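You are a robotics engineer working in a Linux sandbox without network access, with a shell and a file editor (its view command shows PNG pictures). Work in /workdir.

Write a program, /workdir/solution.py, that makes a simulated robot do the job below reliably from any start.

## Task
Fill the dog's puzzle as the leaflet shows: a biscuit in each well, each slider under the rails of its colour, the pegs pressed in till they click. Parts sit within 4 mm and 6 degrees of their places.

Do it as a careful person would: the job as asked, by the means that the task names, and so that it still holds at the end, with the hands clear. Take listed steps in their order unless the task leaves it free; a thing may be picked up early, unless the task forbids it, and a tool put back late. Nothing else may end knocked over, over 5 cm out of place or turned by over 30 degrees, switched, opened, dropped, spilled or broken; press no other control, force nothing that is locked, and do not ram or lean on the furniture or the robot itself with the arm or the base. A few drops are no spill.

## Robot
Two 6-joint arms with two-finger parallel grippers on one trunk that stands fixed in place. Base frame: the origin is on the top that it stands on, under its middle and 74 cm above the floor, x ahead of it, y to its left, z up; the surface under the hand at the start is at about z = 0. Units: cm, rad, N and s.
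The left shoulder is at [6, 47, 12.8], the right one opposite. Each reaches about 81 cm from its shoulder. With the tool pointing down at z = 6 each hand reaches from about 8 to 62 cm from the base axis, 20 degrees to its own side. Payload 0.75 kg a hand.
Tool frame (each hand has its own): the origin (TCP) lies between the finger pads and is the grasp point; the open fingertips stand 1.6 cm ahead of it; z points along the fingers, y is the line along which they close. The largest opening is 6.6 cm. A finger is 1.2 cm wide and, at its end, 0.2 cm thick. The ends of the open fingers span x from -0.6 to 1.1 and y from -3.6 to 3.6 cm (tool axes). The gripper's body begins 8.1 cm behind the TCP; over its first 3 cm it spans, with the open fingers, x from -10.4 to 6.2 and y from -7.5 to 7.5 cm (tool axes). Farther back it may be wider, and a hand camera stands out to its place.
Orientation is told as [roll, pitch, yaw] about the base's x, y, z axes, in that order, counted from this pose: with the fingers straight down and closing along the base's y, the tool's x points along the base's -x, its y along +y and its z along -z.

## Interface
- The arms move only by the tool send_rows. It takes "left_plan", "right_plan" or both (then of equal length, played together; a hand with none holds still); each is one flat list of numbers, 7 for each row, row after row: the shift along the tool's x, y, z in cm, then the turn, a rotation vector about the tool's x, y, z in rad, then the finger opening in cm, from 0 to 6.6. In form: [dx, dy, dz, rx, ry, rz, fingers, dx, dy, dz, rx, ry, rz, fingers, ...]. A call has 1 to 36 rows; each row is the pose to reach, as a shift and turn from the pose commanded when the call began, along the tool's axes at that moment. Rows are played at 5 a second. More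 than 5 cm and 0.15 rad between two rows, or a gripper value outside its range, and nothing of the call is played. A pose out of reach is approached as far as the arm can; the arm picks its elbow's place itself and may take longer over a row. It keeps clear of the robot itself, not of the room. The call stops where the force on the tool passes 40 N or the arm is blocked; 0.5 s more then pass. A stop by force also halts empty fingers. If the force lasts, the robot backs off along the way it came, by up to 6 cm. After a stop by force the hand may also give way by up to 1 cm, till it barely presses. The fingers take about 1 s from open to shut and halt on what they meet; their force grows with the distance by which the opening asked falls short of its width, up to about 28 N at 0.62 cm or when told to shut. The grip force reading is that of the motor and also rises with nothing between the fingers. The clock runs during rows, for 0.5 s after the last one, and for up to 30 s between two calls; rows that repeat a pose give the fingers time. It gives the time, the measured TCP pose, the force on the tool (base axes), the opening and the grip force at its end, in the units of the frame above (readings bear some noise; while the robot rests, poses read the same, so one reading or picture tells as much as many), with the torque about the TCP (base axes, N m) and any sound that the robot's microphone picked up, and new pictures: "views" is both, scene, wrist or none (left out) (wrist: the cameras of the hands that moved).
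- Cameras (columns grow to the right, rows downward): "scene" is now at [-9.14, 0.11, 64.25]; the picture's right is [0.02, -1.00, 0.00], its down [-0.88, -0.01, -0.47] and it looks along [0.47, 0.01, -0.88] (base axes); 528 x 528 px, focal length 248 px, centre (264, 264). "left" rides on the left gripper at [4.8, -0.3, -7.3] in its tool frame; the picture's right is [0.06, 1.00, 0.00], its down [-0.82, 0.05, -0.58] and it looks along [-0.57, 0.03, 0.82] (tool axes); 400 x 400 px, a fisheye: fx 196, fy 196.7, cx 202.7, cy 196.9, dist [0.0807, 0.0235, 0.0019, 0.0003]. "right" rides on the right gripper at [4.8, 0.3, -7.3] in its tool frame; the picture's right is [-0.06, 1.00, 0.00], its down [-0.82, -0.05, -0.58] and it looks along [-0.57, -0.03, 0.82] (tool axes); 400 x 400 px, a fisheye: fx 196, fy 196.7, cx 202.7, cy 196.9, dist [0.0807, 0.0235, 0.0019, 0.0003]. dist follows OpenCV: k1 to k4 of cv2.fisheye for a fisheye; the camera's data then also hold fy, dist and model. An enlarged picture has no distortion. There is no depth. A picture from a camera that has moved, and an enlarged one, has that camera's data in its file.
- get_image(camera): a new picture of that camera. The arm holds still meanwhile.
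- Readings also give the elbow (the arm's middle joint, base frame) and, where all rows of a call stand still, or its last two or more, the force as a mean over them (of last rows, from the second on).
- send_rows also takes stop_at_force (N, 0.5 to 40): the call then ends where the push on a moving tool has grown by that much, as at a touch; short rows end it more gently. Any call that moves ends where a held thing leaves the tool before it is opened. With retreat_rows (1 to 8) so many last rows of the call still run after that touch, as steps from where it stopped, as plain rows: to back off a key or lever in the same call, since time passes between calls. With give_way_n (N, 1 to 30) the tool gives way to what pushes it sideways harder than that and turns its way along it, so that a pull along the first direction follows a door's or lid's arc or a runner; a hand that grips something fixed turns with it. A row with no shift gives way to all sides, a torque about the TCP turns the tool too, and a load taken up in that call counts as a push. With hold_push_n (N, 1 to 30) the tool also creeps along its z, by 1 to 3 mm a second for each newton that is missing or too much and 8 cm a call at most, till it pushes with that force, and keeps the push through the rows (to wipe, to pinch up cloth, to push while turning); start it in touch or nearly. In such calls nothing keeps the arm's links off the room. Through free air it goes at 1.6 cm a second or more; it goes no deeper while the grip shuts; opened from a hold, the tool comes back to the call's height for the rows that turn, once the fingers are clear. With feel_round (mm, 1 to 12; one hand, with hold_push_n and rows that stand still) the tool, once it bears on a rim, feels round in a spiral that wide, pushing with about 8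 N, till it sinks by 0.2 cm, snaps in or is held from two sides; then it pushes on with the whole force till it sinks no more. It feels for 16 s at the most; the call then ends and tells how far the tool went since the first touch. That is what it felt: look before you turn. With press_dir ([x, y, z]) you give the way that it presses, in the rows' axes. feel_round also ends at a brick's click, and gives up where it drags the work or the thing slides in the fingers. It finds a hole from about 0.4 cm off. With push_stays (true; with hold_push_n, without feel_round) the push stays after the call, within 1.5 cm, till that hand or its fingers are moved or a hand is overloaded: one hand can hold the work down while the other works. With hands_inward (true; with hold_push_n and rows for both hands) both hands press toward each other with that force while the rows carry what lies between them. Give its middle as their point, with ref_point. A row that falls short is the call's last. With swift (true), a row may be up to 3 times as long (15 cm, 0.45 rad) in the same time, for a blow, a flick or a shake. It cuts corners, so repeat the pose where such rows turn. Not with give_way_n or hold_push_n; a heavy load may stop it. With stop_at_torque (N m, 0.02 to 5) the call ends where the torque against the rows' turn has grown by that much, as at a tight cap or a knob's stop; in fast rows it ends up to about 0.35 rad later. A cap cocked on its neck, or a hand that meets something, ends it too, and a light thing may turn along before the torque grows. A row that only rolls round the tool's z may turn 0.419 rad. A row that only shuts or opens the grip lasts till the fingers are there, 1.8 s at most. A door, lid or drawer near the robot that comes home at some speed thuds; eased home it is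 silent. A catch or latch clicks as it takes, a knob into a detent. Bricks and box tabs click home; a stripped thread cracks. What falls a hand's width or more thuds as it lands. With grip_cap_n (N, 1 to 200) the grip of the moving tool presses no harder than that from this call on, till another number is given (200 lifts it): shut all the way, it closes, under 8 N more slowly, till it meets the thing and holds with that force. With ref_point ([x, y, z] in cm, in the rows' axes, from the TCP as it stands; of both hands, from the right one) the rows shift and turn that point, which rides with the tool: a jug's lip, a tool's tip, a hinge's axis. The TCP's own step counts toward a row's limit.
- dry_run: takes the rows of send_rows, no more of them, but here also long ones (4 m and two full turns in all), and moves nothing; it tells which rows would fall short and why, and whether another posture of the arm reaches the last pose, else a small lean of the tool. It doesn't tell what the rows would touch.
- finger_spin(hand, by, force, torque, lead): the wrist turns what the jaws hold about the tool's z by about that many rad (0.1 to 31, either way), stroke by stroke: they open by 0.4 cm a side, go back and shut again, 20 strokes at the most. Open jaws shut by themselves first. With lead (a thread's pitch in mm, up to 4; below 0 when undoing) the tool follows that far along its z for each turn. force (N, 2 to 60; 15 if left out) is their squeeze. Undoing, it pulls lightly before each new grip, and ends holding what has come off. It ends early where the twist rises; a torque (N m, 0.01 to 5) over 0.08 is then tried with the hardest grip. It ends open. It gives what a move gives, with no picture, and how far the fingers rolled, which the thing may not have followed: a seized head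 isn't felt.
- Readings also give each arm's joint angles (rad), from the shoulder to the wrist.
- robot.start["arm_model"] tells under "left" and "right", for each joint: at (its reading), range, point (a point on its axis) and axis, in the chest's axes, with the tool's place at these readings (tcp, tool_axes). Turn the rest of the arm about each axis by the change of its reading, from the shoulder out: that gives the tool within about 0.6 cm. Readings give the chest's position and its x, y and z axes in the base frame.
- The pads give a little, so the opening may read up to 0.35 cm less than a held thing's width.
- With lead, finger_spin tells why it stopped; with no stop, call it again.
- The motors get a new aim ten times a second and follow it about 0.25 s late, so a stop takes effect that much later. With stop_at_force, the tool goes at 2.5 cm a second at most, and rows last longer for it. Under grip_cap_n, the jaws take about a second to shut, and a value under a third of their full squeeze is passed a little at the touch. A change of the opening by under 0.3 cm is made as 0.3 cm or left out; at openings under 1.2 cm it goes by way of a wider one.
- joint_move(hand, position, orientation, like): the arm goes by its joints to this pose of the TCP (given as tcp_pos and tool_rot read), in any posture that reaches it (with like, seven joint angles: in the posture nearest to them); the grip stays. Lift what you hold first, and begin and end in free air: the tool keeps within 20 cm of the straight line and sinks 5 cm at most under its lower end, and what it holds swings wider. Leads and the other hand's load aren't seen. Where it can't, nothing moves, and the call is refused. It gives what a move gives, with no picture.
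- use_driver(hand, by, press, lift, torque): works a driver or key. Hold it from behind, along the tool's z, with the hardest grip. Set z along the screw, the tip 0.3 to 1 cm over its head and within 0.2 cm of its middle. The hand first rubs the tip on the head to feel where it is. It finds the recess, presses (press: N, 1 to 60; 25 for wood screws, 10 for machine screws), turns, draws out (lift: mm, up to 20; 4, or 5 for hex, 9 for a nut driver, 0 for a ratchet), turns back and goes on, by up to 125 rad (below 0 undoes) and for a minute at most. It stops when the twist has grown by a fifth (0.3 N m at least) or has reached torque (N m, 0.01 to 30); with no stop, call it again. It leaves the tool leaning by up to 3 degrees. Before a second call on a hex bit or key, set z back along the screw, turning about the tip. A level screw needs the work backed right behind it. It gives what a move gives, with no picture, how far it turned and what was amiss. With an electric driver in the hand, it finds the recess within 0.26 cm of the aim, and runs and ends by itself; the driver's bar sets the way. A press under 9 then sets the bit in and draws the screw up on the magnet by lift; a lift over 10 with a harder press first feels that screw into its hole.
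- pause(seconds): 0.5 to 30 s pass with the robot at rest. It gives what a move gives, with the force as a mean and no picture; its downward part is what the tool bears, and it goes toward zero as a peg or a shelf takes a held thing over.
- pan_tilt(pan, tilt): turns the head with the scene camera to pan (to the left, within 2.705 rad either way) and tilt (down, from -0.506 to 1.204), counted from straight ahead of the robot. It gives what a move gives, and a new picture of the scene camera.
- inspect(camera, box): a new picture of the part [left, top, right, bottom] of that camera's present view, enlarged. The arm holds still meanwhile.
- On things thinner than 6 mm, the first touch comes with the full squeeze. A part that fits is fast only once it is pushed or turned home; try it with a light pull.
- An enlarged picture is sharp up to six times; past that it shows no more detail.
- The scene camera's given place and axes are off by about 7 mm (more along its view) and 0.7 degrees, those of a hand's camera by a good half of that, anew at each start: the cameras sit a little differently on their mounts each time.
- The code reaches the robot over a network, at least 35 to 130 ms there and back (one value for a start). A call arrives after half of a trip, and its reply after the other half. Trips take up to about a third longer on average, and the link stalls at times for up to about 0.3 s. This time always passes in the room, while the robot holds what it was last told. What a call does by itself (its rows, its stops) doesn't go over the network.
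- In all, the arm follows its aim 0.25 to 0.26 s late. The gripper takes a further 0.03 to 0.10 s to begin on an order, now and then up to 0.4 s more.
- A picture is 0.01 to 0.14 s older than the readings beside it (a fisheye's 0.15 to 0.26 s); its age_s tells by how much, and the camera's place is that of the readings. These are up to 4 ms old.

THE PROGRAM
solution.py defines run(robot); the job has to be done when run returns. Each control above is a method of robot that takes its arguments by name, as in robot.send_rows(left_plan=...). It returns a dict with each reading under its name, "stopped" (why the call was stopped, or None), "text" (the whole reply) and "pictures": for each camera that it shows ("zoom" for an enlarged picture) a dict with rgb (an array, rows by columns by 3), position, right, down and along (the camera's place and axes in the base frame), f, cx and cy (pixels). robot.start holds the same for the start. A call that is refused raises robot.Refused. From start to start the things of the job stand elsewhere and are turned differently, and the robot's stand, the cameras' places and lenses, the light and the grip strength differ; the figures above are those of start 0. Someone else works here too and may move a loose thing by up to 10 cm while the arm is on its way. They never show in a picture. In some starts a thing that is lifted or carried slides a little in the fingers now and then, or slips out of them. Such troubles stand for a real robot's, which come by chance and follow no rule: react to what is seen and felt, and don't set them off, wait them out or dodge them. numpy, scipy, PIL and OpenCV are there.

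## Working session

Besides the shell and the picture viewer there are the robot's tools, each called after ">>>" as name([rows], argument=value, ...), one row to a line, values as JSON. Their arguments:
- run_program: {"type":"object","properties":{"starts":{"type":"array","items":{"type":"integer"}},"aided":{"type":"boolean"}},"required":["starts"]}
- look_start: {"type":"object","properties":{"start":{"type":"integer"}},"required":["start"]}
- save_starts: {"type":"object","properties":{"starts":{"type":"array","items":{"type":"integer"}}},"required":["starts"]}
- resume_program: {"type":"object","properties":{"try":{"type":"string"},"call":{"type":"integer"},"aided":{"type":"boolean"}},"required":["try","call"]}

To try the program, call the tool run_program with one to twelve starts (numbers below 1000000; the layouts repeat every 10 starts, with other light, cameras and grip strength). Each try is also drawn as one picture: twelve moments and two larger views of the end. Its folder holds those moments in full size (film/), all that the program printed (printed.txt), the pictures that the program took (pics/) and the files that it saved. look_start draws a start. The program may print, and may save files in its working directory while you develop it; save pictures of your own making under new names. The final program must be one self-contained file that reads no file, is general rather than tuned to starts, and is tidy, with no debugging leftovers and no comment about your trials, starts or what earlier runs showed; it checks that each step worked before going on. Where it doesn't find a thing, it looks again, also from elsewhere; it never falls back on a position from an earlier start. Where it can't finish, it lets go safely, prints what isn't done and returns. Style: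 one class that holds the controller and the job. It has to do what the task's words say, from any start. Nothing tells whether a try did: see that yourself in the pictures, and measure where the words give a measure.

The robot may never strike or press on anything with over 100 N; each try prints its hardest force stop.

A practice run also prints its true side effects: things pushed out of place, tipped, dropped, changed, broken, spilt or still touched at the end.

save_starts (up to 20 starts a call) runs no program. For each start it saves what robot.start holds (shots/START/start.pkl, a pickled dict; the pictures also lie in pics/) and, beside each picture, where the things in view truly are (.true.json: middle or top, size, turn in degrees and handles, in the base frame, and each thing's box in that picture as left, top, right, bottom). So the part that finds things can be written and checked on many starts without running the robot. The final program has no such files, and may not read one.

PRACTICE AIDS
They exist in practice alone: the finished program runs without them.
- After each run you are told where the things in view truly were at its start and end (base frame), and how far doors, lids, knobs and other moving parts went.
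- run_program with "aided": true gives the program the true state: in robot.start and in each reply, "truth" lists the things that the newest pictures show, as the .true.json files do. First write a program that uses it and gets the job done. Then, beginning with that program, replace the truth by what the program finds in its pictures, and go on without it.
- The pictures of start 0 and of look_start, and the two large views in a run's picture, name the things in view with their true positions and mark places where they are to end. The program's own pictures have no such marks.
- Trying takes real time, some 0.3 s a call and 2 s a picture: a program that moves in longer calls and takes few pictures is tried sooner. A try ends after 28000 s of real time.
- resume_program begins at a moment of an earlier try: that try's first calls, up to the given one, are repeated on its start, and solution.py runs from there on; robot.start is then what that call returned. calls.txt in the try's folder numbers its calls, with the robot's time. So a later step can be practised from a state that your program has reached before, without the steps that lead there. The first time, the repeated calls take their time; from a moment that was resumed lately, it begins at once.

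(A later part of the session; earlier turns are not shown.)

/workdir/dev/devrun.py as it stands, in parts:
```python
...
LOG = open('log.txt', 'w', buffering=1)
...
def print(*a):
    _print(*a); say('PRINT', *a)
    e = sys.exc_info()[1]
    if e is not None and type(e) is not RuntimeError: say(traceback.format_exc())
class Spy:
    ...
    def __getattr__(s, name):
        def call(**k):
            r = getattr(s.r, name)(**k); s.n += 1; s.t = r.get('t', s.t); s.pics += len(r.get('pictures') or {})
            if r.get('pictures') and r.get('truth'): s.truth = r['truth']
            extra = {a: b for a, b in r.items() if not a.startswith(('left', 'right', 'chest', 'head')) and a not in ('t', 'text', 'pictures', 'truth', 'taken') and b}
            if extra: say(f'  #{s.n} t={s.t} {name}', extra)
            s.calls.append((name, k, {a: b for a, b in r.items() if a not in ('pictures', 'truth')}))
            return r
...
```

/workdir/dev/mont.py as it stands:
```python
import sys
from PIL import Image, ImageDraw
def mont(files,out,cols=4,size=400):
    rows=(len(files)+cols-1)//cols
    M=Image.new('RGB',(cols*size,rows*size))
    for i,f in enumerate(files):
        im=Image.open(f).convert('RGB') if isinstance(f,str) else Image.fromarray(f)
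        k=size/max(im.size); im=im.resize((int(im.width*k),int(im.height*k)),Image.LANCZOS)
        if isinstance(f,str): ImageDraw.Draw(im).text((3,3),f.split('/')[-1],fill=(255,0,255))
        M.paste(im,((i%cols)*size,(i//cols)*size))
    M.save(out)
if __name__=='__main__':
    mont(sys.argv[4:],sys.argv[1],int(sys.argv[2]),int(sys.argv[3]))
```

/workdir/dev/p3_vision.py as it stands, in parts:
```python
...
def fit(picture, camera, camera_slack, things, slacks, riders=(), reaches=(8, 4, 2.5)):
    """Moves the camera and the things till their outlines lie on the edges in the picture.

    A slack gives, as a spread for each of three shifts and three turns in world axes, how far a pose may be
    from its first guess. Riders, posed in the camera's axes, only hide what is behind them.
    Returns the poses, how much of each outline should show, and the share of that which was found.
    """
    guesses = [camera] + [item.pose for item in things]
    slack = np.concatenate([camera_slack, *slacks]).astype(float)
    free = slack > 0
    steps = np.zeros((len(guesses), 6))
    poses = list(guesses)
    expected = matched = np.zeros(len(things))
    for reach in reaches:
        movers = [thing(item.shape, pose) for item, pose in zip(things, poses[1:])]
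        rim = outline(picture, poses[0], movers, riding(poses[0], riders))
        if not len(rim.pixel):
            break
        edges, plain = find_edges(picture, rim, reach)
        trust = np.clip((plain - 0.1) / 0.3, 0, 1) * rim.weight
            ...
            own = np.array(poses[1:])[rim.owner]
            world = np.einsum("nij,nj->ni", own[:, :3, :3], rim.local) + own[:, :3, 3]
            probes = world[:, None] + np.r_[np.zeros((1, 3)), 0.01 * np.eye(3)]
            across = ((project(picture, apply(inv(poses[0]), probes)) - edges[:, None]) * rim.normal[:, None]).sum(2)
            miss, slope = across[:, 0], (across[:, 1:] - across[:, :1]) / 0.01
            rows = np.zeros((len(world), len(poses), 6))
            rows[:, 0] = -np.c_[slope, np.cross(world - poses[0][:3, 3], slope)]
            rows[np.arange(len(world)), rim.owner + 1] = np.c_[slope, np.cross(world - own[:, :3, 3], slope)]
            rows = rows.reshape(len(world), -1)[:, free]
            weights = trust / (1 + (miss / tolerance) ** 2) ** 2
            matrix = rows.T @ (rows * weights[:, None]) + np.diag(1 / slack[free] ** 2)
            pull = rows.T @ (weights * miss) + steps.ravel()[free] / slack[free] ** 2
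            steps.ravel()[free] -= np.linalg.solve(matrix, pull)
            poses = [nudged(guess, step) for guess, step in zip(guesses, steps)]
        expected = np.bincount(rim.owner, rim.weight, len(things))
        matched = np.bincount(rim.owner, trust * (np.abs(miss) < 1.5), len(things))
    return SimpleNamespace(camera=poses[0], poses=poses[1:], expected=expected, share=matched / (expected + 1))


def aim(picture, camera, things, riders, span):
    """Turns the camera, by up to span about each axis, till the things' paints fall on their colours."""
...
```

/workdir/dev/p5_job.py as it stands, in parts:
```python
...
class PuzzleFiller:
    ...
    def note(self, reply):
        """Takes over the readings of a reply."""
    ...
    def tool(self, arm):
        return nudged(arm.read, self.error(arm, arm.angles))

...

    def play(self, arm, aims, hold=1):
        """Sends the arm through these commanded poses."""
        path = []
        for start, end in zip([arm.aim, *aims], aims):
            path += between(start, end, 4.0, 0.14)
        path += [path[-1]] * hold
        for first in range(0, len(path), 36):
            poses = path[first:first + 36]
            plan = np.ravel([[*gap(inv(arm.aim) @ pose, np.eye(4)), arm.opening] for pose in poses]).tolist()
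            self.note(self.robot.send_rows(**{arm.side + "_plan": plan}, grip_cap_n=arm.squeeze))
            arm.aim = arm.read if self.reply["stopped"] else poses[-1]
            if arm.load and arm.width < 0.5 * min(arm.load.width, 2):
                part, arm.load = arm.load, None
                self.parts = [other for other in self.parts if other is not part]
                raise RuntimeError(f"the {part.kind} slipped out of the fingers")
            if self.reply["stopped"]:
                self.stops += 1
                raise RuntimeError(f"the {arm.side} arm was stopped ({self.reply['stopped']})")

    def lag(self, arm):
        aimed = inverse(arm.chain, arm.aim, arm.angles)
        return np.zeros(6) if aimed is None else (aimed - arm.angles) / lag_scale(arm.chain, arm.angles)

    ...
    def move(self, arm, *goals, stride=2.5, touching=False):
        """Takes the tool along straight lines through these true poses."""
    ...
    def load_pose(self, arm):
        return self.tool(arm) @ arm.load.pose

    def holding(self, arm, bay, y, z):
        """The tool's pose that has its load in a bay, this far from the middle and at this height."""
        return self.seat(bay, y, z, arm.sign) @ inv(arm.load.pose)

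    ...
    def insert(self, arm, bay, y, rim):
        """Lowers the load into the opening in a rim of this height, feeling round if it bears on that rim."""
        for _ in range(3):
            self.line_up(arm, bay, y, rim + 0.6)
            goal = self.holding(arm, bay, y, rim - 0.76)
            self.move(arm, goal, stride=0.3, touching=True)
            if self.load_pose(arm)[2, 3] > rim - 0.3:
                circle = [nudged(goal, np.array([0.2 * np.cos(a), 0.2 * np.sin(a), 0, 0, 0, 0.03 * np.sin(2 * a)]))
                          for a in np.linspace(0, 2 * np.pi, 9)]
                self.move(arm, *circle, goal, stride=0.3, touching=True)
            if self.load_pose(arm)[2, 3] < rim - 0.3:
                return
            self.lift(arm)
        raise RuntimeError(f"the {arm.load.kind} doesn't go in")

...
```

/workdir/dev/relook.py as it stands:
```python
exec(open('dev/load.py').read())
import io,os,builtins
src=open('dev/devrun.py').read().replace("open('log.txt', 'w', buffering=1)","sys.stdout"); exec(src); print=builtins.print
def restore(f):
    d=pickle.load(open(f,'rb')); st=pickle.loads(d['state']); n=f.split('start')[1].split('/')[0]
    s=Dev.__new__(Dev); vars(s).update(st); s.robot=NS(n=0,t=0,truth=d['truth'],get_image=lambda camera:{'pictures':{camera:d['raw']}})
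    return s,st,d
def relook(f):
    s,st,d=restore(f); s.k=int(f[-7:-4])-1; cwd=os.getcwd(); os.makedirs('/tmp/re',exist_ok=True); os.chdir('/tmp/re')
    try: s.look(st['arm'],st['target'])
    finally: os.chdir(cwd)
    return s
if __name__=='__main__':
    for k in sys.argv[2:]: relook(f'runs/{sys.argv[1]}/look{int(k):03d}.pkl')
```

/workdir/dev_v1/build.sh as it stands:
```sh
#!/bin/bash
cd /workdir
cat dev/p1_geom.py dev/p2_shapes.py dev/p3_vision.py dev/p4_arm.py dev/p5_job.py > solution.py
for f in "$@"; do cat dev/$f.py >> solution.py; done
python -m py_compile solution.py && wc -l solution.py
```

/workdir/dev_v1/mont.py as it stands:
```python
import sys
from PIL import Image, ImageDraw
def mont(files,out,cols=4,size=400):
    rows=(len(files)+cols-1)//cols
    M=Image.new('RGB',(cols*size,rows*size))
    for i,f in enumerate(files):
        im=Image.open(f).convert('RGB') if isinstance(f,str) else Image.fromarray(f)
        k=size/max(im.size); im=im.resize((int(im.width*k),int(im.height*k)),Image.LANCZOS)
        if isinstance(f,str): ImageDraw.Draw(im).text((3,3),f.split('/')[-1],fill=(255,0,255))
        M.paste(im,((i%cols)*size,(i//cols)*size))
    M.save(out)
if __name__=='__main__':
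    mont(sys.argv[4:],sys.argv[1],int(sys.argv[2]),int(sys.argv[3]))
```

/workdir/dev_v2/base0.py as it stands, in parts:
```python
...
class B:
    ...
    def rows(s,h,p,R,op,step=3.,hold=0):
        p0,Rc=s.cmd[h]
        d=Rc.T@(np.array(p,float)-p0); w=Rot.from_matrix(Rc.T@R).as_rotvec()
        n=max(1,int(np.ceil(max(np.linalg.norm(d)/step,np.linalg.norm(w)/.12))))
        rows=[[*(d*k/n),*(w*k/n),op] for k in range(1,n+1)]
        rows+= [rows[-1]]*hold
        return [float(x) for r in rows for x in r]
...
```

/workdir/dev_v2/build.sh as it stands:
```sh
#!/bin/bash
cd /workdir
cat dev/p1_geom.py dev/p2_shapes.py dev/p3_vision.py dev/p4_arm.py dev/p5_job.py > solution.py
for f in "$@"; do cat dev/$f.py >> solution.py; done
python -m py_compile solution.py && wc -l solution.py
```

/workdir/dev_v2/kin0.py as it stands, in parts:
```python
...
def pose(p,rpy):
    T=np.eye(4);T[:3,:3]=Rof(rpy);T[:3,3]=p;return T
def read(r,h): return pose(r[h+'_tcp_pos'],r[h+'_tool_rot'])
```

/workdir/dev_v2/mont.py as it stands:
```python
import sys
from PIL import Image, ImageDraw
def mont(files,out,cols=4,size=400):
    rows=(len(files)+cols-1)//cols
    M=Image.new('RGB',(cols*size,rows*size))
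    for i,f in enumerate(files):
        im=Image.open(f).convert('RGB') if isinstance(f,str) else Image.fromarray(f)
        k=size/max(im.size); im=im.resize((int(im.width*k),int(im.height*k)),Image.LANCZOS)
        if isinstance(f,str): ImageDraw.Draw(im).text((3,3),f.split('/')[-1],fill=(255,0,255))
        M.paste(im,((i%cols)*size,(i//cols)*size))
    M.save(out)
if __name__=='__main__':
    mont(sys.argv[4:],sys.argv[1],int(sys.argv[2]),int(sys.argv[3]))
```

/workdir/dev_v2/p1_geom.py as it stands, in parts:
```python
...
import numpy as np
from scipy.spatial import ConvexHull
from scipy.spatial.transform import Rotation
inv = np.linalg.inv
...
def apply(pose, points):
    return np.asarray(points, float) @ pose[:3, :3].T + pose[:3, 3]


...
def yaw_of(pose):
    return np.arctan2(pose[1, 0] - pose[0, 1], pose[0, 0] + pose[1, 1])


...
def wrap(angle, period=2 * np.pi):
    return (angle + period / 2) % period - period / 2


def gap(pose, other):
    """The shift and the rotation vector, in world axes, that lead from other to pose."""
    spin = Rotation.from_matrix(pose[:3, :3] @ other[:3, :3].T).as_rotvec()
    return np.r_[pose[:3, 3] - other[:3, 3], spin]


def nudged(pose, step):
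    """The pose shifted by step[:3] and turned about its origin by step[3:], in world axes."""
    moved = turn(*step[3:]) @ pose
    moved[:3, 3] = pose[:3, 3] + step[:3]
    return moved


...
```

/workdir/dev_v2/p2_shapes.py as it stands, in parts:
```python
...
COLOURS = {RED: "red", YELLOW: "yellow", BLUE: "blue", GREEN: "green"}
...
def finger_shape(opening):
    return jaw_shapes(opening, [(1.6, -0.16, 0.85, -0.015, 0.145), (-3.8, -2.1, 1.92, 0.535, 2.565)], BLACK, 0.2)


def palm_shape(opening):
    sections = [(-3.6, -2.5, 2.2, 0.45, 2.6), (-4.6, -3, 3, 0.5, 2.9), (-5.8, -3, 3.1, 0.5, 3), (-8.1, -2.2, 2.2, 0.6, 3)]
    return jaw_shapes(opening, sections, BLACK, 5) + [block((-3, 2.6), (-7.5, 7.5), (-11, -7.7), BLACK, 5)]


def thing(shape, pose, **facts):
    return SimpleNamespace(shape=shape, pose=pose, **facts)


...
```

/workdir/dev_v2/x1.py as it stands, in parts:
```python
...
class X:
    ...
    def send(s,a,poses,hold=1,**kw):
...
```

```bash
cd /workdir; sed -E 's/ lag \[[^]]*\]//' runs/015_start9/log.txt | cut -c1-900
```

```text
look 501 #1 right corr [-0.03  0.    0.01] [ 0.2 -0.1 -0.1] all 0.89/230 brd 0.88 | load 0.77 w=2.55 hand [0.65 0.02 5.  ] 4.9 at [4.06 7.8  2.89] yaw -0.7 lean [-0.1 -0.3] | est-true [-0.05 -0.02 -0.  ] z [2.9, 8.1] tyaw 50 tilt 1
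  settle 2 left [-0.02  0.02  0.  ] [-0.6  0.2 -0.1]
look 502 #4 right corr [0.01 0.02 0.01] [-0.1  0.1  0.1] all 0.90/227 brd 0.90 | load 0.78 w=2.55 hand [0.65 0.02 5.01] 5.0 at [4.22 7.82 2.65] yaw -0.4 lean [-0.1 -0.4] | est-true [-0.08 -0.    0.06] z [2.6, 7.9] tyaw 51 tilt 1
aim-read before [ 0.08  0.3   0.79  0.02 -0.01  0.  ]
  #5 t=378.5 send_rows {'stopped': 'stopped in row 3 (right hand): it sank and bears again, or is held from two sides; the commanded pose is now the measured one', 'the right tool went since the first touch': [-0.12, -0.32, -1.05], 'stopped in row 3 (right hand)': 'it sank and bears again, or is held from two sides; the commanded pose is now the measured one'}
t: 378.5
left_tcp_pos: [29.9, 40.03, 23.82]
left_tool_rot: [0.0, 0.007, -0.279]
left_wrist_force: [-0.1, 0.3, -1.0]
left_mean force: [-0.67, 0.31, -0.1]
left_wrist_torque: [-0.04, -0.12, 0.01]
left_opening: 3.25
left_gripper_force: 0.1
left_joint angles: [0.284, -0.358, 0.0, 1.902, 0.0, 1.606, 0.003]
left_elbow: [1.29, 48.41, 42.98]
right_tcp_pos: [26.14, 4.96, 6.34]
right_tool_rot: [-0.001, -0.108, 1.566]
right_wrist_force: [0.8, 1.4, -1.3]
right_mean force: [-1.89, 0.07, 8.41]
right_wrist_torque: [0.01, 0.02, -0.02]
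right_opening: 2.55
right_gripper_force: 33.0
right_joint angles: [1.187, 0.716, 0.0, 1.033, 0.04, 1.292, -0.389]
right_elbow: [15.0, -24.61, 31.51]
right joints allow a turn about the tool's z of: [3.316, -2.618]
the right tool went since the first touch: [-0.12, -0.32, -1.05]
chest position: [-0.02, 0.01, 12.81]
chest axes: [[1.0, 0.0, 0.0], [0.0, 1.0, 0.0], [0.0, 0.0, 1.0]]
head pan, tilt: [-0.103, 1.187]
stopped in row 3 (right hand): it sank and bears again, or is held from two sides; the commanded pose is now the measured one
moved [-0.11 -0.16 -1.3   0.02  0.02  0.01]
look 503 #6 right corr [-0.02 -0.   -0.02] [-0.2 -0.1 -0. ] all 0.89/233 brd 0.89 | load 0.70 w=2.55 hand [0.69 0.05 4.99] 5.6 at [3.99 7.66 1.34] yaw -0.3 lean [ 1.2 -0.5] | est-true [-0.06  0.03 -0.05] z [1.3, 6.6] tyaw 53 tilt 1
moved [0. 0. 0. 0. 0. 0.] [ 0.43  1.25 -1.22]
look 504 #8 right corr [-0. -0. -0.] [ 0. -0. -0.] all 0.86/233 brd 0.84 | load 0.72 w=2.55 hand [0.72 0.05 4.99] 5.9 at [3.98 7.63 1.34] yaw -0.4 lean [ 1.3 -0.2] | est-true [-0.06  0.02 -0.05] z [1.3, 6.6] tyaw 53 tilt 1
```

```bash
cd /workdir; python - <<'E'
p='dev/p5_job.py'; s=open(p).read()
def rep(a,b):
    global s
    assert s.count(a)==1,(s.count(a),a)
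    s=s.replace(a,b)
def between(a,b,new):
    global s
    i=s.index(a); j=s.index(b,i); s=s[:i]+new+s[j:]
between('''    def play(self''','''    def lag(self''','''    def send(self, arm, poses, **options):
        """Plays one call's commanded poses, and notices if the load is gone from the fingers."""
        plan = np.ravel([[*gap(inv(arm.aim) @ pose, np.eye(4)), arm.opening] for pose in poses]).tolist()
        self.note(self.robot.send_rows(**{arm.side + "_plan": plan}, grip_cap_n=arm.squeeze, **options))
        arm.aim = arm.read if self.reply["stopped"] else poses[-1]
        if arm.load and arm.width < 0.5 * min(arm.load.width, 2):
            part, arm.load = arm.load, None
            self.parts = [other for other in self.parts if other is not part]
            raise RuntimeError(f"the {part.kind} slipped out of the fingers")

    def play(self, arm, aims, hold=1):
        """Sends the arm through these commanded poses."""
        path = []
        for start, end in zip([arm.aim, *aims], aims):
            path += between(start, end, 4.0, 0.14)
        path += [path[-1]] * hold
        for first in range(0, len(path), 36):
            self.send(arm, path[first:first + 36])
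            if self.reply["stopped"]:
                self.stops += 1
                raise RuntimeError(f"the {arm.side} arm was stopped ({self.reply['stopped']})")

''')
between('''            goal = self.holding(arm, bay, y, rim - 0.76)''','''            if self.load_pose(arm)[2, 3] < rim - 0.3:''','''            self.move(arm, self.holding(arm, bay, y, rim - 0.7), stride=0.3, touching=True)
            if self.load_pose(arm)[2, 3] > rim - 0.35:
                self.send(arm, [arm.aim] * 3, hold_push_n=8, feel_round=4, press_dir=(-arm.aim[2, :3]).tolist())
''')
rep("            if self.load_pose(arm)[2, 3] < rim - 0.3:","            if self.load_pose(arm)[2, 3] < rim - 0.35:")
open(p,'w').write(s)
p='dev/devrun.py'; s=open(p).read()
rep("""not a.startswith(('left', 'right', 'chest', 'head'))""","""not a.startswith(('left', 'right', 'chest', 'head', 'stopped in'))""")
open(p,'w').write(s)
E
dev/build.sh devrun
cat > dev/sum.sh <<'E'
#!/bin/bash
# short digest of runs
for d in "$@"; do echo "### $d"; grep -E "^(PRINT|end|elbow|Traceback|[A-Za-z]*Error)|NOT SHOWN|stopped|thud|identify|== put" $d/log.txt | cut -c1-${W:-200} | uniq | head -${N:-25}; echo "snaps $(grep -c snap $d/log.txt) $(grep -m1 -o 'wall [0-9.]*' $d/log.txt)"; done
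E
chmod +x dev/sum.sh
```

```text
1445 solution.py
```

>>> run_program(starts=[9,27,3,14], aided=true)

```text
start 9: the program ran to its end; ended at 892 s after 624 calls; force stops 1, the hardest at 46 N; side effects: none; picture: runs/016_start9/film.png
truly, at the start (base frame, cm): dog puzzle board middle [22.7, -5.4, 1.7], turned -94.0 degrees; bone biscuit middle [19.9, -24.9, 1.6], turned 5.0 degrees; red slider middle [20.0, 16.9, 2.4], turned -90.0 degrees; bone biscuit middle [19.9, -29.8, 1.6], turned -5.0 degrees; yellow slider middle [20.0, 26.5, 2.4], turned -90.0 degrees; bone biscuit middle [19.9, -34.7, 1.6], turned 5.0 degrees; blue slider middle [29.0, 16.9, 2.4], turned -90.0 degrees; bone biscuit middle [19.9, -39.6, 1.6], turned -5.0 degrees; green slider middle [29.0, 26.5, 2.4], turned -90.0 degrees; locking peg middle [27.7, -28.2, 3.5], turned -90.0 degrees; locking peg middle [27.7, -36.2, 3.5], turned -90.0 degrees; locking peg middle [34.2, -28.2, 3.5], turned -90.0 degrees; locking peg middle [34.2, -36.2, 3.5], turned -90.0 degrees; leaflet middle [53.4, -42.6, 13.3], turned -93.0 degrees; slider board middle [24.5, 21.7, 0.5], turned -90.0 degrees; biscuit board middle [26.7, -32.2, 1.1], turned -90.0 degrees
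truly, at the end (base frame, cm): dog puzzle board middle [18.0, -13.0, 2.1], turned -144.0 degrees; bone biscuit middle [23.1, -13.8, 1.8], turned 37.0 degrees; red slider middle [38.3, 0.6, 1.5], turned -118.0 degrees; yellow slider middle [7.3, -32.6, 1.5], turned 18.0 degrees; bone biscuit middle [17.4, -17.9, 1.8], turned 36.0 degrees; blue slider middle [18.8, -7.4, 4.0], turned -144.0 degrees; bone biscuit middle [12.9, -11.8, 1.5], turned 39.0 degrees; green slider middle [29.0, 26.5, 2.4], turned -90.0 degrees; locking peg middle [27.7, -28.2, 3.5], turned -90.0 degrees; locking peg middle [27.7, -36.2, 3.5], turned -90.0 degrees; locking peg middle [34.2, -28.3, 3.5], turned -90.0 degrees; locking peg middle [34.2, -36.3, 3.5], turned -90.0 degrees; biscuit board middle [26.7, -32.2, 1.1], turned -90.0 degrees; leaflet middle [53.4, -42.6, 13.3], turned -93.0 degrees; slider board middle [24.5, 21.7, 0.5], turned -90.0 degrees
Trouble: the slider jams
Trouble: the slider or the puzzle isn't where it should be
Trouble: the slider or the puzzle isn't where it should be
Trouble: the right arm was stopped (stopped in row 6 (right hand): the force on the tool passed its limit at 46 N (the readings are from after the stop); the commanded pose is now the measured one)
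Trouble: the slider isn't where it was seen
Trouble: the slider jams
Trouble: the slider jams
Trouble: the left arm can't reach [21.2 -6.6  5.1]
Trouble: the fingers didn't get the slider
Trouble: the fingers didn't get the slider
Trouble: the fingers didn't get the slider
Trouble: the fingers didn't get the slider
Trouble: the fingers didn't get the slider
Trouble: the fingers didn't get the slider
Trouble: the fingers didn't get the slider
Trouble: the fingers didn't get the slider
Trouble: the fingers didn't get the slider
Trouble: the fingers didn't get the slider
Trouble: the fingers didn't get the slider
Not done: 0 of the biscuits.
Not done: 3 of the sliders.
Not done: 4 of the pegs.

start 27: the program ran to its end; ended at 589 s after 392 calls; force stops 0; side effects: none; picture: runs/016_start27/film.png
truly, at the start (base frame, cm): dog puzzle board middle [25.2, 1.7, 1.7], turned -90.0 degrees; bone biscuit middle [20.7, -18.9, 1.6], turned 0.0 degrees; red slider middle [20.0, 21.9, 2.4], turned -90.0 degrees; bone biscuit middle [20.3, -23.7, 1.6], turned -10.0 degrees; yellow slider middle [20.0, 31.5, 2.4], turned -90.0 degrees; bone biscuit middle [19.8, -28.6, 1.6], turned 0.0 degrees; blue slider middle [29.0, 21.9, 2.4], turned -90.0 degrees; bone biscuit middle [19.4, -33.5, 1.6], turned -10.0 degrees; green slider middle [29.0, 31.5, 2.4], turned -90.0 degrees; locking peg middle [28.2, -22.8, 3.5], turned -95.0 degrees; locking peg middle [27.4, -30.8, 3.5], turned -95.0 degrees; locking peg middle [34.6, -23.4, 3.5], turned -95.0 degrees; locking peg middle [33.9, -31.4, 3.5], turned -95.0 degrees; leaflet middle [51.4, -39.6, 13.3], turned -93.0 degrees; biscuit board middle [26.8, -26.7, 1.1], turned -95.0 degrees; slider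 board middle [24.5, 26.7, 0.5], turned -90.0 degrees
truly, at the end (base frame, cm): dog puzzle board middle [24.9, 2.1, 1.7], turned -89.0 degrees; red slider middle [28.9, 5.7, 3.9], turned -90.0 degrees; yellow slider middle [29.0, -1.5, 3.9], turned -89.0 degrees; bone biscuit middle [29.0, -1.5, 1.4], turned 90.0 degrees; blue slider middle [20.9, 5.7, 3.9], turned -90.0 degrees; green slider middle [20.9, -1.6, 3.9], turned -89.0 degrees; locking peg middle [28.8, 9.8, 3.3], turned -54.0 degrees; locking peg middle [28.9, -5.6, 3.3], turned -40.0 degrees; locking peg middle [20.8, 9.7, 3.4], turned -45.0 degrees; locking peg middle [21.0, -5.7, 3.3], turned -32.0 degrees; leaflet middle [51.4, -39.6, 13.3], turned -93.0 degrees; biscuit board middle [26.8, -26.8, 1.1], turned -95.0 degrees; slider board middle [24.5, 26.7, 0.5], turned -90.0 degrees
Trouble: the slider jams
Trouble: the peg doesn't sit right
The puzzle is filled.

start 3: the program ran to its end; ended at 714 s after 534 calls; force stops 0; side effects: none; picture: runs/016_start3/film.png
truly, at the start (base frame, cm): dog puzzle board middle [15.8, -1.0, 1.7], turned -88.0 degrees; bone biscuit middle [15.6, -20.2, 1.6], turned 5.0 degrees; red slider middle [15.0, 21.9, 2.4], turned -90.0 degrees; bone biscuit middle [15.6, -25.1, 1.6], turned -5.0 degrees; yellow slider middle [15.0, 31.5, 2.4], turned -90.0 degrees; bone biscuit middle [15.6, -30.0, 1.6], turned 5.0 degrees; blue slider middle [24.0, 21.9, 2.4], turned -90.0 degrees; bone biscuit middle [15.7, -34.9, 1.6], turned -5.0 degrees; green slider middle [24.0, 31.5, 2.4], turned -90.0 degrees; locking peg middle [23.4, -23.4, 3.5], turned -90.0 degrees; locking peg middle [23.4, -31.4, 3.5], turned -90.0 degrees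; locking peg middle [29.9, -23.4, 3.5], turned -90.0 degrees; locking peg middle [29.9, -31.4, 3.5], turned -90.0 degrees; leaflet middle [45.2, -37.5, 13.3], turned -90.0 degrees; biscuit board middle [22.4, -27.4, 1.1], turned -90.0 degrees; slider board middle [19.5, 26.7, 0.5], turned -90.0 degrees
truly, at the end (base frame, cm): dog puzzle board middle [15.8, -1.0, 1.7], turned -88.0 degrees; bone biscuit middle [19.7, 2.6, 1.4], turned 92.0 degrees; red slider middle [15.0, 21.9, 2.4], turned -90.0 degrees; bone biscuit middle [11.7, 2.5, 1.4], turned 93.0 degrees; yellow slider middle [15.0, 31.5, 2.4], turned -90.0 degrees; bone biscuit middle [19.9, -4.4, 1.4], turned 92.0 degrees; blue slider middle [24.0, 21.9, 2.4], turned -90.0 degrees; bone biscuit middle [15.7, -34.9, 1.6], turned -5.0 degrees; green slider middle [24.0, 31.5, 2.4], turned -90.0 degrees; locking peg middle [23.4, -23.4, 3.5], turned -90.0 degrees; locking peg middle [23.4, -31.4, 3.5], turned -90.0 degrees; locking peg middle [29.9, -23.4, 3.5], turned -90.0 degrees; locking peg middle [29.9, -31.4, 3.5], turned -90.0 degrees; leaflet middle [45.2, -37.5, 13.3], turned -90.0 degrees; biscuit board middle [22.4, -27.4, 1.1], turned -90.0 degrees; slider board middle [19.5, 26.7, 0.5], turned -90.0 degrees
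Trouble: the right camera doesn't show the puzzle
Trouble: the fingers didn't get the biscuit
Trouble: the fingers didn't get the biscuit
Trouble: the fingers didn't get the biscuit
Trouble: the fingers didn't get the biscuit
Trouble: the fingers didn't get the biscuit
Trouble: the fingers didn't get the biscuit
Trouble: the fingers didn't get the biscuit
Trouble: the fingers didn't get the biscuit
Trouble: the fingers didn't get the biscuit
Trouble: the fingers didn't get the biscuit
Trouble: the fingers didn't get the biscuit
Trouble: the fingers didn't get the biscuit
Trouble: the fingers didn't get the biscuit
Trouble: the fingers didn't get the biscuit
Trouble: the fingers didn't get the biscuit
Trouble: the fingers didn't get the biscuit
Trouble: the fingers didn't get the biscuit
Trouble: the fingers didn't get the biscuit
Trouble: the fingers didn't get the biscuit
Not done: 1 of the biscuits.
Not done: 4 of the sliders.
Not done: 4 of the pegs.

start 14: the program ran to its end; ended at 695 s after 467 calls; force stops 0; side effects: none; picture: runs/016_start14/film.png
truly, at the start (base frame, cm): dog puzzle board middle [25.3, -0.1, 1.7], turned -95.0 degrees; bone biscuit middle [21.3, -20.1, 1.6], turned -1.0 degrees; red slider middle [20.0, 21.9, 2.4], turned -90.0 degrees; bone biscuit middle [20.7, -25.0, 1.6], turned -11.0 degrees; yellow slider middle [20.0, 31.5, 2.4], turned -90.0 degrees; bone biscuit middle [20.2, -29.9, 1.6], turned -1.0 degrees; blue slider middle [29.0, 21.9, 2.4], turned -90.0 degrees; bone biscuit middle [19.7, -34.7, 1.6], turned -11.0 degrees; green slider middle [29.0, 31.5, 2.4], turned -90.0 degrees; locking peg middle [28.7, -24.2, 3.5], turned -96.0 degrees; locking peg middle [27.8, -32.2, 3.5], turned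 -96.0 degrees; locking peg middle [35.1, -24.9, 3.5], turned -96.0 degrees; locking peg middle [34.3, -32.9, 3.5], turned -96.0 degrees; biscuit board middle [27.2, -28.1, 1.1], turned -96.0 degrees; leaflet middle [52.9, -39.1, 13.3], turned -97.0 degrees; slider board middle [24.5, 26.7, 0.5], turned -90.0 degrees
truly, at the end (base frame, cm): dog puzzle board middle [25.8, -0.3, 1.7], turned -97.0 degrees; red slider middle [30.3, 2.7, 3.9], turned -97.0 degrees; yellow slider middle [29.4, -4.4, 3.9], turned -97.0 degrees; blue slider middle [22.3, 3.8, 3.9], turned -97.0 degrees; green slider middle [21.4, -3.4, 3.9], turned -97.0 degrees; locking peg middle [30.7, 6.8, 3.4], turned -57.0 degrees; locking peg middle [28.8, -8.5, 3.3], turned -45.0 degrees; locking peg middle [22.8, 7.9, 3.3], turned -41.0 degrees; locking peg middle [20.9, -7.5, 3.3], turned -36.0 degrees; biscuit board middle [27.1, -28.1, 1.1], turned -96.0 degrees; leaflet middle [52.9, -39.1, 13.3], turned -97.0 degrees; slider board middle [24.5, 26.7, 0.5], turned -90.0 degrees
Trouble: the slider jams
Trouble: the peg doesn't sit right
The puzzle is filled.
```

```bash
cd /workdir; cat > dev/ctx.sh <<'E'
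#!/bin/bash
# ctx.sh run pattern before [nth] [after]
L=runs/$1/log.txt; n=$(grep -n -E "$2" $L | sed -n "${4:-1}p" | cut -d: -f1)
sed -n "$((n-$3>0?n-$3:1)),$((n+${5:-0}))p" $L | sed -E 's/ lag \[[^]]*\]//; s/ +/ /g; s/\[ /[/g' | { if [ -z "$C" ]; then sed -E 's/corr.*\] all/all/'; else cat; fi; } | cut -c1-${W:-230}
E
chmod +x dev/ctx.sh; dev/ctx.sh 016_start9 jams 14; echo; dev/ctx.sh 016_start27 jams 10; echo;  dev/ctx.sh 016_start14 jams 10
```

```text
look 30 #111 left all 0.67/216 brd 0.67 | load 0.91 w=2.06 hand [0.41 0.01 2.6 ] -0.2 at [4.05 10.08 3.59] yaw -0.5 lean [0.1 -0.9] | est-true [-0.17 0.14 0.19] z [3.2, 6.6] tyaw -1 tilt 6
 settle 1 left [-0.03 -0.03 0.01] [-0.9 -0.2 0.3]
 move #113 l T to [4.24 9.58 4.95] off [-0.01 -0.1 0.42] [-0.1 -0.1 0.1] F [1. -4. 4.] load [4.01 9.9 2.78] w 2.06
 #114 t=178.3 send_rows {'the left tool went since the first touch': [-0.02, 0.32, -0.16]}
 press 0 -> [4.02 10.09 2.52] yaw 0.2 lean [-3.1 3.9] F [0.8 -3.7 19.2] w 2.06
 grip [3.2] -> 3.1 0.0
look 31 #117 left all 0.72/230 brd 0.72 | slider 0.84 at [4.07 10.44 2.37] yaw 1.4 lean [-2.8 3. ] | est-true [-0.04 0.43 -0.04] z [2.4, 5.4] tyaw 0 tilt 0
 grip [0. 10.] -> 2.2 9.6
 move #119 l T to [4. 8.46 4.79] off [0.05 0.58 0.08] [-1.2 -1.1 -0.2] F [-3. 10. 16.] load [4.06 9.24 2.33] w 2.15
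look 32 #120 left all 0.72/207 brd 0.72 | load 0.84 w=2.15 hand [0.36 -0.01 2.53] -1.4 at [4.03 8.96 2.3 ] yaw 0.2 lean [-3.4 2.6] | est-true [-0.1 0.14 -0.1 ] z [2.4, 5.4] tyaw 0 tilt 0
 move #121 l T to [4.11 6.57 4.77] off [0. 0.57 0.09] [-1. -1.1 -0.1] F [-1. 4. 18.] load [4.01 7.53 2.33] w 2.12
look 33 #122 left all 0.67/213 brd 0.67 | load 0.89 w=2.12 hand [0.27 0.01 2.51] -2.2 at [4.05 7.37 2.25] yaw 0.1 lean [-3.2 1.7] | est-true [-0.09 -0.07 -0.15] z [2.4, 5.4] tyaw 0 tilt 0
 move #123 l T to [4.19 4.83 4.74] off [-0.01 0.68 0.08] [-0.8 -1.2 0.4] F [-4. 11. 14.] load [3.99 5.85 2.32] w 2.15
look 34 #124 left all 0.72/251 brd 0.72 | load 0.82 w=2.15 hand [0.26 0.02 2.5 ] -3.3 at [4.02 5.85 2.28] yaw 0.5 lean [0.3 2. ] | est-true [-0.07 -0.08 -0.12] z [2.4, 5.5] tyaw 1 tilt 1
PRINT Trouble: the slider jams

 settle 3 left [0.02 -0.06 0.02] [-0.1 0.1 0.1]
 move #225 l T to [3.96 -10.42 4.87] off [0.02 -0.16 0.15] [-0.5 -0.1 -0.2] F [1. -3. 2.] load [4.02 -10.18 2.5 ] w 2.06
 press 0 -> [3.99 -10.24 2.43] yaw -0.2 lean [-0.2 0.7] F [0.6 -1.1 5.6] w 2.06
 grip [3.2] -> 3.16 0.1
look 67 #228 left all 0.67/184 brd 0.73 | slider 0.70 at [3.89 -10.33 2.41] yaw -0.3 lean [-0.5 -1.2] | est-true [-0.02 -0.06 0.01] z [2.4, 5.4] tyaw 0 tilt 0
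 grip [0. 10.] -> 2.12 8.1
 move #230 l T to [4. -8.99 4.81] off [0.06 -0.18 0.24] [-0.2 -0.5 -0. ] F [3. -9. 0.] load [4.08 -8.89 2.49] w 2.12
look 68 #231 left all 0.64/192 brd 0.63 | load 0.62 w=2.12 hand [0.87 -0.01 2.36] 17.2 at [4.04 -8.85 2.49] yaw -1.7 lean [5.2 -4.2] | est-true [0.17 -0.16 -0.02] z [2.4, 5.5] tyaw 0 tilt 1
 move #232 l T to [3.77 -7.14 4.75] off [0.05 -0.41 0.53] [-1.1 0.1 0. ] F [4. -12. -2.] load [4.04 -7.46 2.78] w 2.16
look 69 #233 left all 0.54/207 brd 0.54 | load 0.73 w=2.16 hand [0.89 -0.13 2.49] 15.5 at [3.96 -7.86 2.6 ] yaw -2.1 lean [-0.6 2.5] | est-true [0.08 -0.03 0. ] z [2.4, 5.9] tyaw 0 tilt 5
PRINT Trouble: the slider jams

look 63 #235 left all 0.65/253 brd 0.66 | load 0.84 w=2.06 hand [1.1 -0.03 2.31] 19.7 at [3.98 -9.91 3.58] yaw 1.2 lean [-2.7 -0.3] | est-true [-0.04 -0.07 -0.03] z [3.3, 6.8] tyaw 3 tilt 5
 settle 4 left [-0.04 0.01 -0.03] [0.8 0.2 0.3]
 move #240 l T to [3.93 -10.26 4.91] off [0.07 -0.04 0.47] [-0.4 -0.3 -0. ] F [-2. 3. 1.] load [4.09 -10.05 2.83] w 2.06
 #241 t=362.9 send_rows {'the left tool went since the first touch': [0.01, -0.26, -0.15]}
 press 0 -> [4.01 -11.41 2.52] yaw 0.9 lean [-1.3 2.8] F [0.8 -1. 16.1] w 2.06
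 grip [3.2] -> 3.25 0.1
look 64 #244 left all 0.64/196 brd 0.70 | slider 0.85 at [4.01 -11.72 2.3 ] yaw 0.0 lean [-0.2 0.8] | est-true [-0.1 -0.36 -0.1 ] z [2.4, 5.4] tyaw 0 tilt 0
 grip [0. 10.] -> 2.18 8.7
 move #246 l T to [4. -8.57 5.04] off [-0.08 -0.67 -0.05] [-1.5 -0.6 0.1] F [3. -8. 2.] load [4.02 -9.44 2.2 ] w 2.11
look 65 #247 left all 0.59/235 brd 0.60 | load 0.75 w=2.11 hand [0.89 0.01 2.55] 20.9 at [4.03 -9.37 2.32] yaw -0.8 lean [0.1 2.5] | est-true [-0.04 -0.28 -0.08] z [2.4, 5.4] tyaw 0 tilt 0
PRINT Trouble: the slider jams
```

```bash
cd /workdir; dev/ctx.sh 016_start9 jams 22 | head -9; python dev/mont.py /tmp/m.jpg 3 600 runs/016_start9/look029.jpg runs/016_start9/look030.jpg runs/016_start9/look031.jpg runs/016_start27/look068.jpg runs/016_start14/look062.jpg runs/016_start14/look063.jpg
```

```text
look 28 #103 left all 0.76/293 brd 0.71 | slider 0.98 at [-4.36 22.08 0.76] yaw 4.2 lean [0.1 -0.4] | est-true [-0.11 0.02 -0.14] z [0.9, 3.9] tyaw 4 tilt 0
 settle 1 left [-0.01 0.04 -0.03] [0.4 0. 0.2]
 move #105 l to [-4.33 21.77 3.56] off [0.03 -0.06 0.04] [-0.2 0.1 -0.1] F [0. -0. 3.]
 grip [0. 200.] -> 2.06 33.2
 move #107 l T to [-4.32 21.72 5.13] off [-0.03 0.07 -0.31] [0.4 0.2 -0. ] F [1. -0. -4.] load [-4.4 22.17 2.05] w 2.06
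 move #108 l to [4. 9.66 9.97] off [-0.01 0.21 -0.28] [0.4 0.1 0.3] F [-3. 5. -1.] load [3.96 10.22 6.92] w 2.06
look 29 #109 left all 0.70/232 brd 0.71 | load 0.92 w=2.06 hand [0.42 0.02 2.63] -0.9 at [3.92 10.34 7.18] yaw 1.4 lean [-5.5 0.3] | est-true [-0.12 0.15 0.17] z [7.0, 10.0] tyaw 0 tilt 0
 move #110 l to [4.23 9.53 6.27] off [0.04 0. -0.05] [0.1 0.2 0. ] F [-3. 5. -1.] load [4.03 10.01 3.61] w 2.06
look 30 #111 left all 0.67/216 brd 0.67 | load 0.91 w=2.06 hand [0.41 0.01 2.6 ] -0.2 at [4.05 10.08 3.59] yaw -0.5 lean [0.1 -0.9] | est-true [-0.17 0.14 0.19] z [3.2, 6.6] tyaw -1 tilt 6
```

View /tmp/m.jpg

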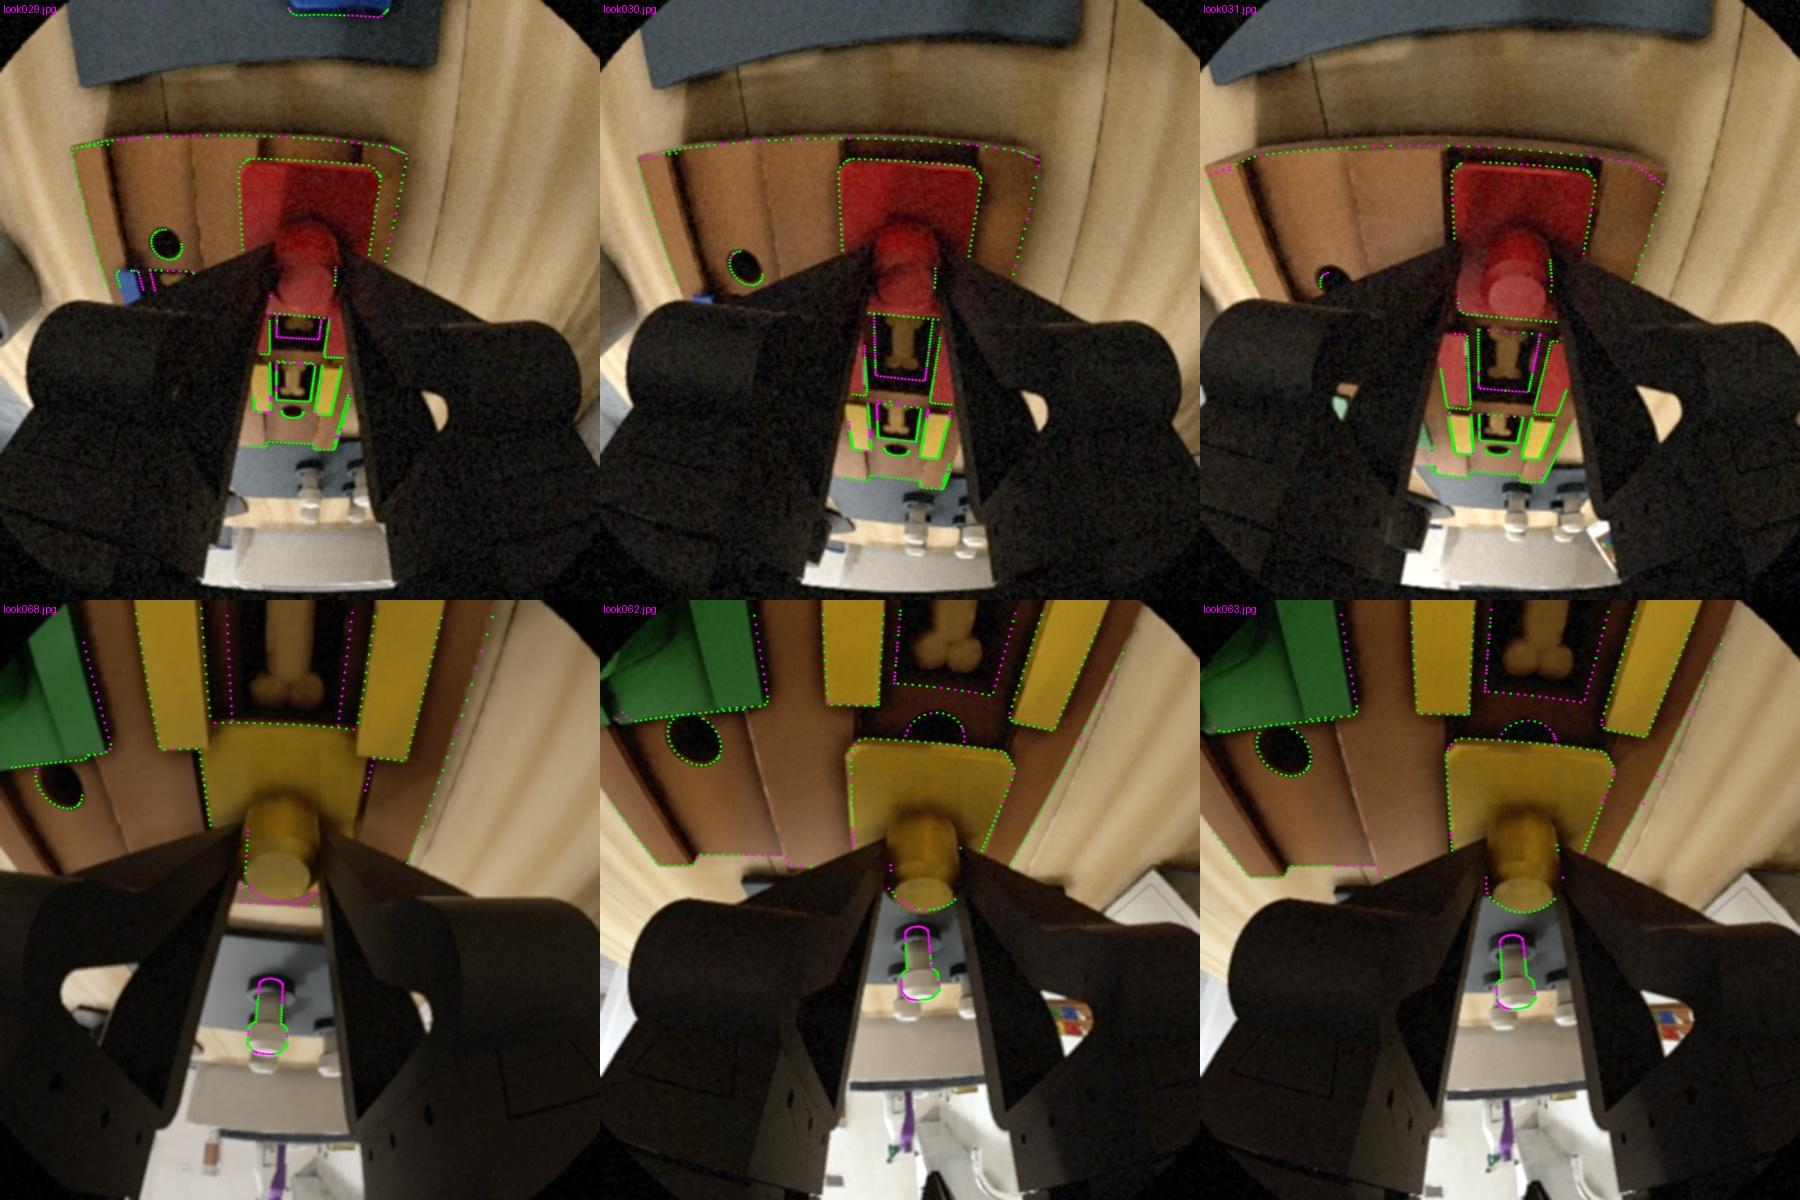

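```bash
cd /workdir; python - <<'E'
p='dev/p3_vision.py'; s=open(p).read()
def rep(a,b):
    global s
    assert s.count(a)==1,(s.count(a),a)
    s=s.replace(a,b)
rep('''    slack = np.concatenate([camera_slack, *slacks]).astype(float)
    free = slack > 0
    steps = np.zeros((len(guesses), 6))
''','''    freedom = block_diag(*(np.diag(slack) if np.ndim(slack) == 1 else slack for slack in (camera_slack, *slacks)))
    freedom = freedom[:, freedom.any(0)]
    used = np.zeros(freedom.shape[1])
''')
rep('''            rows = rows.reshape(len(world), -1)[:, free]
''','''            rows = rows.reshape(len(world), -1) @ freedom
''')
rep('''            matrix = rows.T @ (rows * weights[:, None]) + np.diag(1 / slack[free] ** 2)
            pull = rows.T @ (weights * miss) + steps.ravel()[free] / slack[free] ** 2
            steps.ravel()[free] -= np.linalg.solve(matrix, pull)
            poses = [nudged(guess, step) for guess, step in zip(guesses, steps)]
''','''            used -= np.linalg.solve(rows.T @ (rows * weights[:, None]) + np.eye(len(used)), rows.T @ (weights * miss) + used)
            poses = [nudged(guess, step) for guess, step in zip(guesses, (freedom @ used).reshape(-1, 6))]
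''')
rep('''    from its first guess. Riders,''','''    from its first guess; or such changes as the columns of a matrix. Riders,''')
open(p,'w').write(s)
p='dev/p1_geom.py'; s=open(p).read()
rep('from scipy.spatial import ConvexHull','from scipy.linalg import block_diag\nfrom scipy.spatial import ConvexHull')
open(p,'w').write(s)
E
cat > /tmp/f4.py <<'E'
exec(open('dev/relook.py').read().split("if __name__")[0])
import re
S=[]
for run in ('014_start9','016_start9','016_start27','016_start14'):
    first=False
    for l in open(f'runs/{run}/log.txt'):
        if l.startswith('== pick slider'): first=True
        if l.startswith('PRINT') and '016_start9' in run: break
        if first and l.startswith('look') and '| load' in l: S.append(f'runs/{run}/look{int(l.split()[1]):03d}.pkl'); first=False
for f in S:
    s,st,d=restore(f); arm=st['arm']; part=arm.load; g=part.pose.copy()
    so=sys.stdout; LOG=io.StringIO(); s=relook(f); arm=[a for a in s.arms if a.load][0]; pic=s.view.picture; tool=s.tool(arm)
    t=[t for t in s.robot.truth if (COLOURS[part.paint]+' slider') in t['name']][0]; bd=[t for t in s.robot.truth if 'dog' in t['name']][0]
    def show(p):
        w=inv(s.board.pose)@tool@p; return f"{np.degrees(wrap(yaw_of(w)-np.pi/2,np.pi)):5.1f} {np.degrees(w[0,2]):4.1f} {np.degrees(w[1,2]):4.1f}"
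    out=[show(g)]
    blinds=[thing(finger_shape(arm.width - 0.1) + palm_shape(arm.width - 0.1), inv(arm.mount))]+s.view.blinds[2:]
    for sl in ((0.4,.03,.4,.08,.2,.15),(0.3,.02,.3,.03,.04,.1)):
        M=np.diag(sl); M[:3,3:]=np.cross(M[3:,3:],g[:3,3]-apply(g,(0,0,1.9))).T
        r=fit(pic,arm.mount,[0]*6,[thing(part.shape,g)],[M],blinds,(12,6,3,2.5)); out.append(show(r.poses[0])+f' {r.share[0]:.2f}')
    print(f[5:],part.paint,'true',round(wrap(t['yaw']-bd['yaw'],180)),t['tilt'],*out,sep=' | ')
s=relook('runs/016_start9/look031.pkl')
im=cv2.imread('/tmp/re/look031.jpg')[100:520,:520]; raw=(255*(s.view.picture['colours'].clip(0,255)/255)**.55).astype('uint8')[67:347,:347,::-1]
cv2.imwrite('/tmp/m.jpg',np.hstack([cv2.resize(im,(866,700),interpolation=cv2.INTER_CUBIC),cv2.resize(raw,(866,700),interpolation=cv2.INTER_CUBIC)]))
E
python /tmp/f4.py
```

```text
014_start9/look029.pkl | 0 | true | 0 | 0 |  -0.2  0.2 -0.2 |   0.0  0.8 -0.0 0.89 |   0.2  0.6 -0.1 0.90
014_start9/look035.pkl | 2 | true | 1 | 1 |   0.0  0.2 -0.4 |   0.5  0.5  0.2 0.93 |   0.7  0.3  0.2 0.91
014_start9/look041.pkl | 1 | true | 6 | 4 |   0.2  0.8 -1.1 |   6.3 -3.1  2.0 0.73 |   2.6  1.2  1.5 0.71
014_start9/look048.pkl | 3 | true | -4 | 1 |   0.1  0.5 -0.8 |   0.8  0.6  3.0 0.89 |   0.7  0.7  1.5 0.91
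014_start9/look054.pkl | 3 | true | 0 | 1 |   0.4 -0.2 -0.4 |   0.6 -1.0  2.0 0.94 |   0.4 -0.7  0.3 0.96
016_start9/look029.pkl | 0 | true | 0 | 0 |   0.4  0.1 -0.6 |   0.8 -0.1  0.3 0.89 |   0.8  0.0  0.1 0.89
016_start27/look029.pkl | 2 | true | 1 | 0 |   0.4 -0.4  0.1 |   0.7 -0.5  0.9 0.92 |   0.8 -0.5  0.8 0.92
016_start27/look039.pkl | 0 | true | 0 | 1 |   0.1  0.6 -0.3 |   0.7  0.8  0.6 0.89 |   0.6  0.7  0.4 0.90
016_start27/look049.pkl | 3 | true | 0 | 1 |   0.4 -0.0 -0.1 |  -0.0  0.5  0.3 0.89 |   0.1  0.4  0.3 0.86
016_start27/look059.pkl | 1 | true | 1 | 0 |  -0.1  0.5 -1.0 |   0.8  0.5  2.7 0.72 |   0.7  0.7  0.6 0.72
016_start27/look074.pkl | 1 | true | 0 | 0 |  -0.1 -0.1 -0.3 |   0.6  0.8 -1.7 0.90 |   0.3  0.5 -1.3 0.90
016_start14/look029.pkl | 2 | true | 0 | 1 |   0.1 -0.3 -0.1 |   0.2 -0.3 -1.2 0.87 |   0.2 -0.4 -1.1 0.87
016_start14/look039.pkl | 0 | true | 0 | 1 |  -0.3 -0.0  0.1 |  -0.5  0.7  1.2 0.93 |  -0.4  0.5  1.0 0.93
016_start14/look051.pkl | 3 | true | 0 | 1 |   0.2  0.3 -0.7 |  -0.2  1.6 -0.2 0.87 |   0.0  1.2 -0.5 0.85
016_start14/look061.pkl | 1 | true | 0 | 1 |   0.4  0.8 -1.3 |  -0.2  0.2 -4.0 0.78 |   0.3 -0.0 -0.6 0.79
016_start14/look070.pkl | 1 | true | 0 | 0 |   0.2 -0.1 -0.4 |   0.1  0.2 -0.3 0.76 |   0.1  0.2 -0.2 0.77
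```

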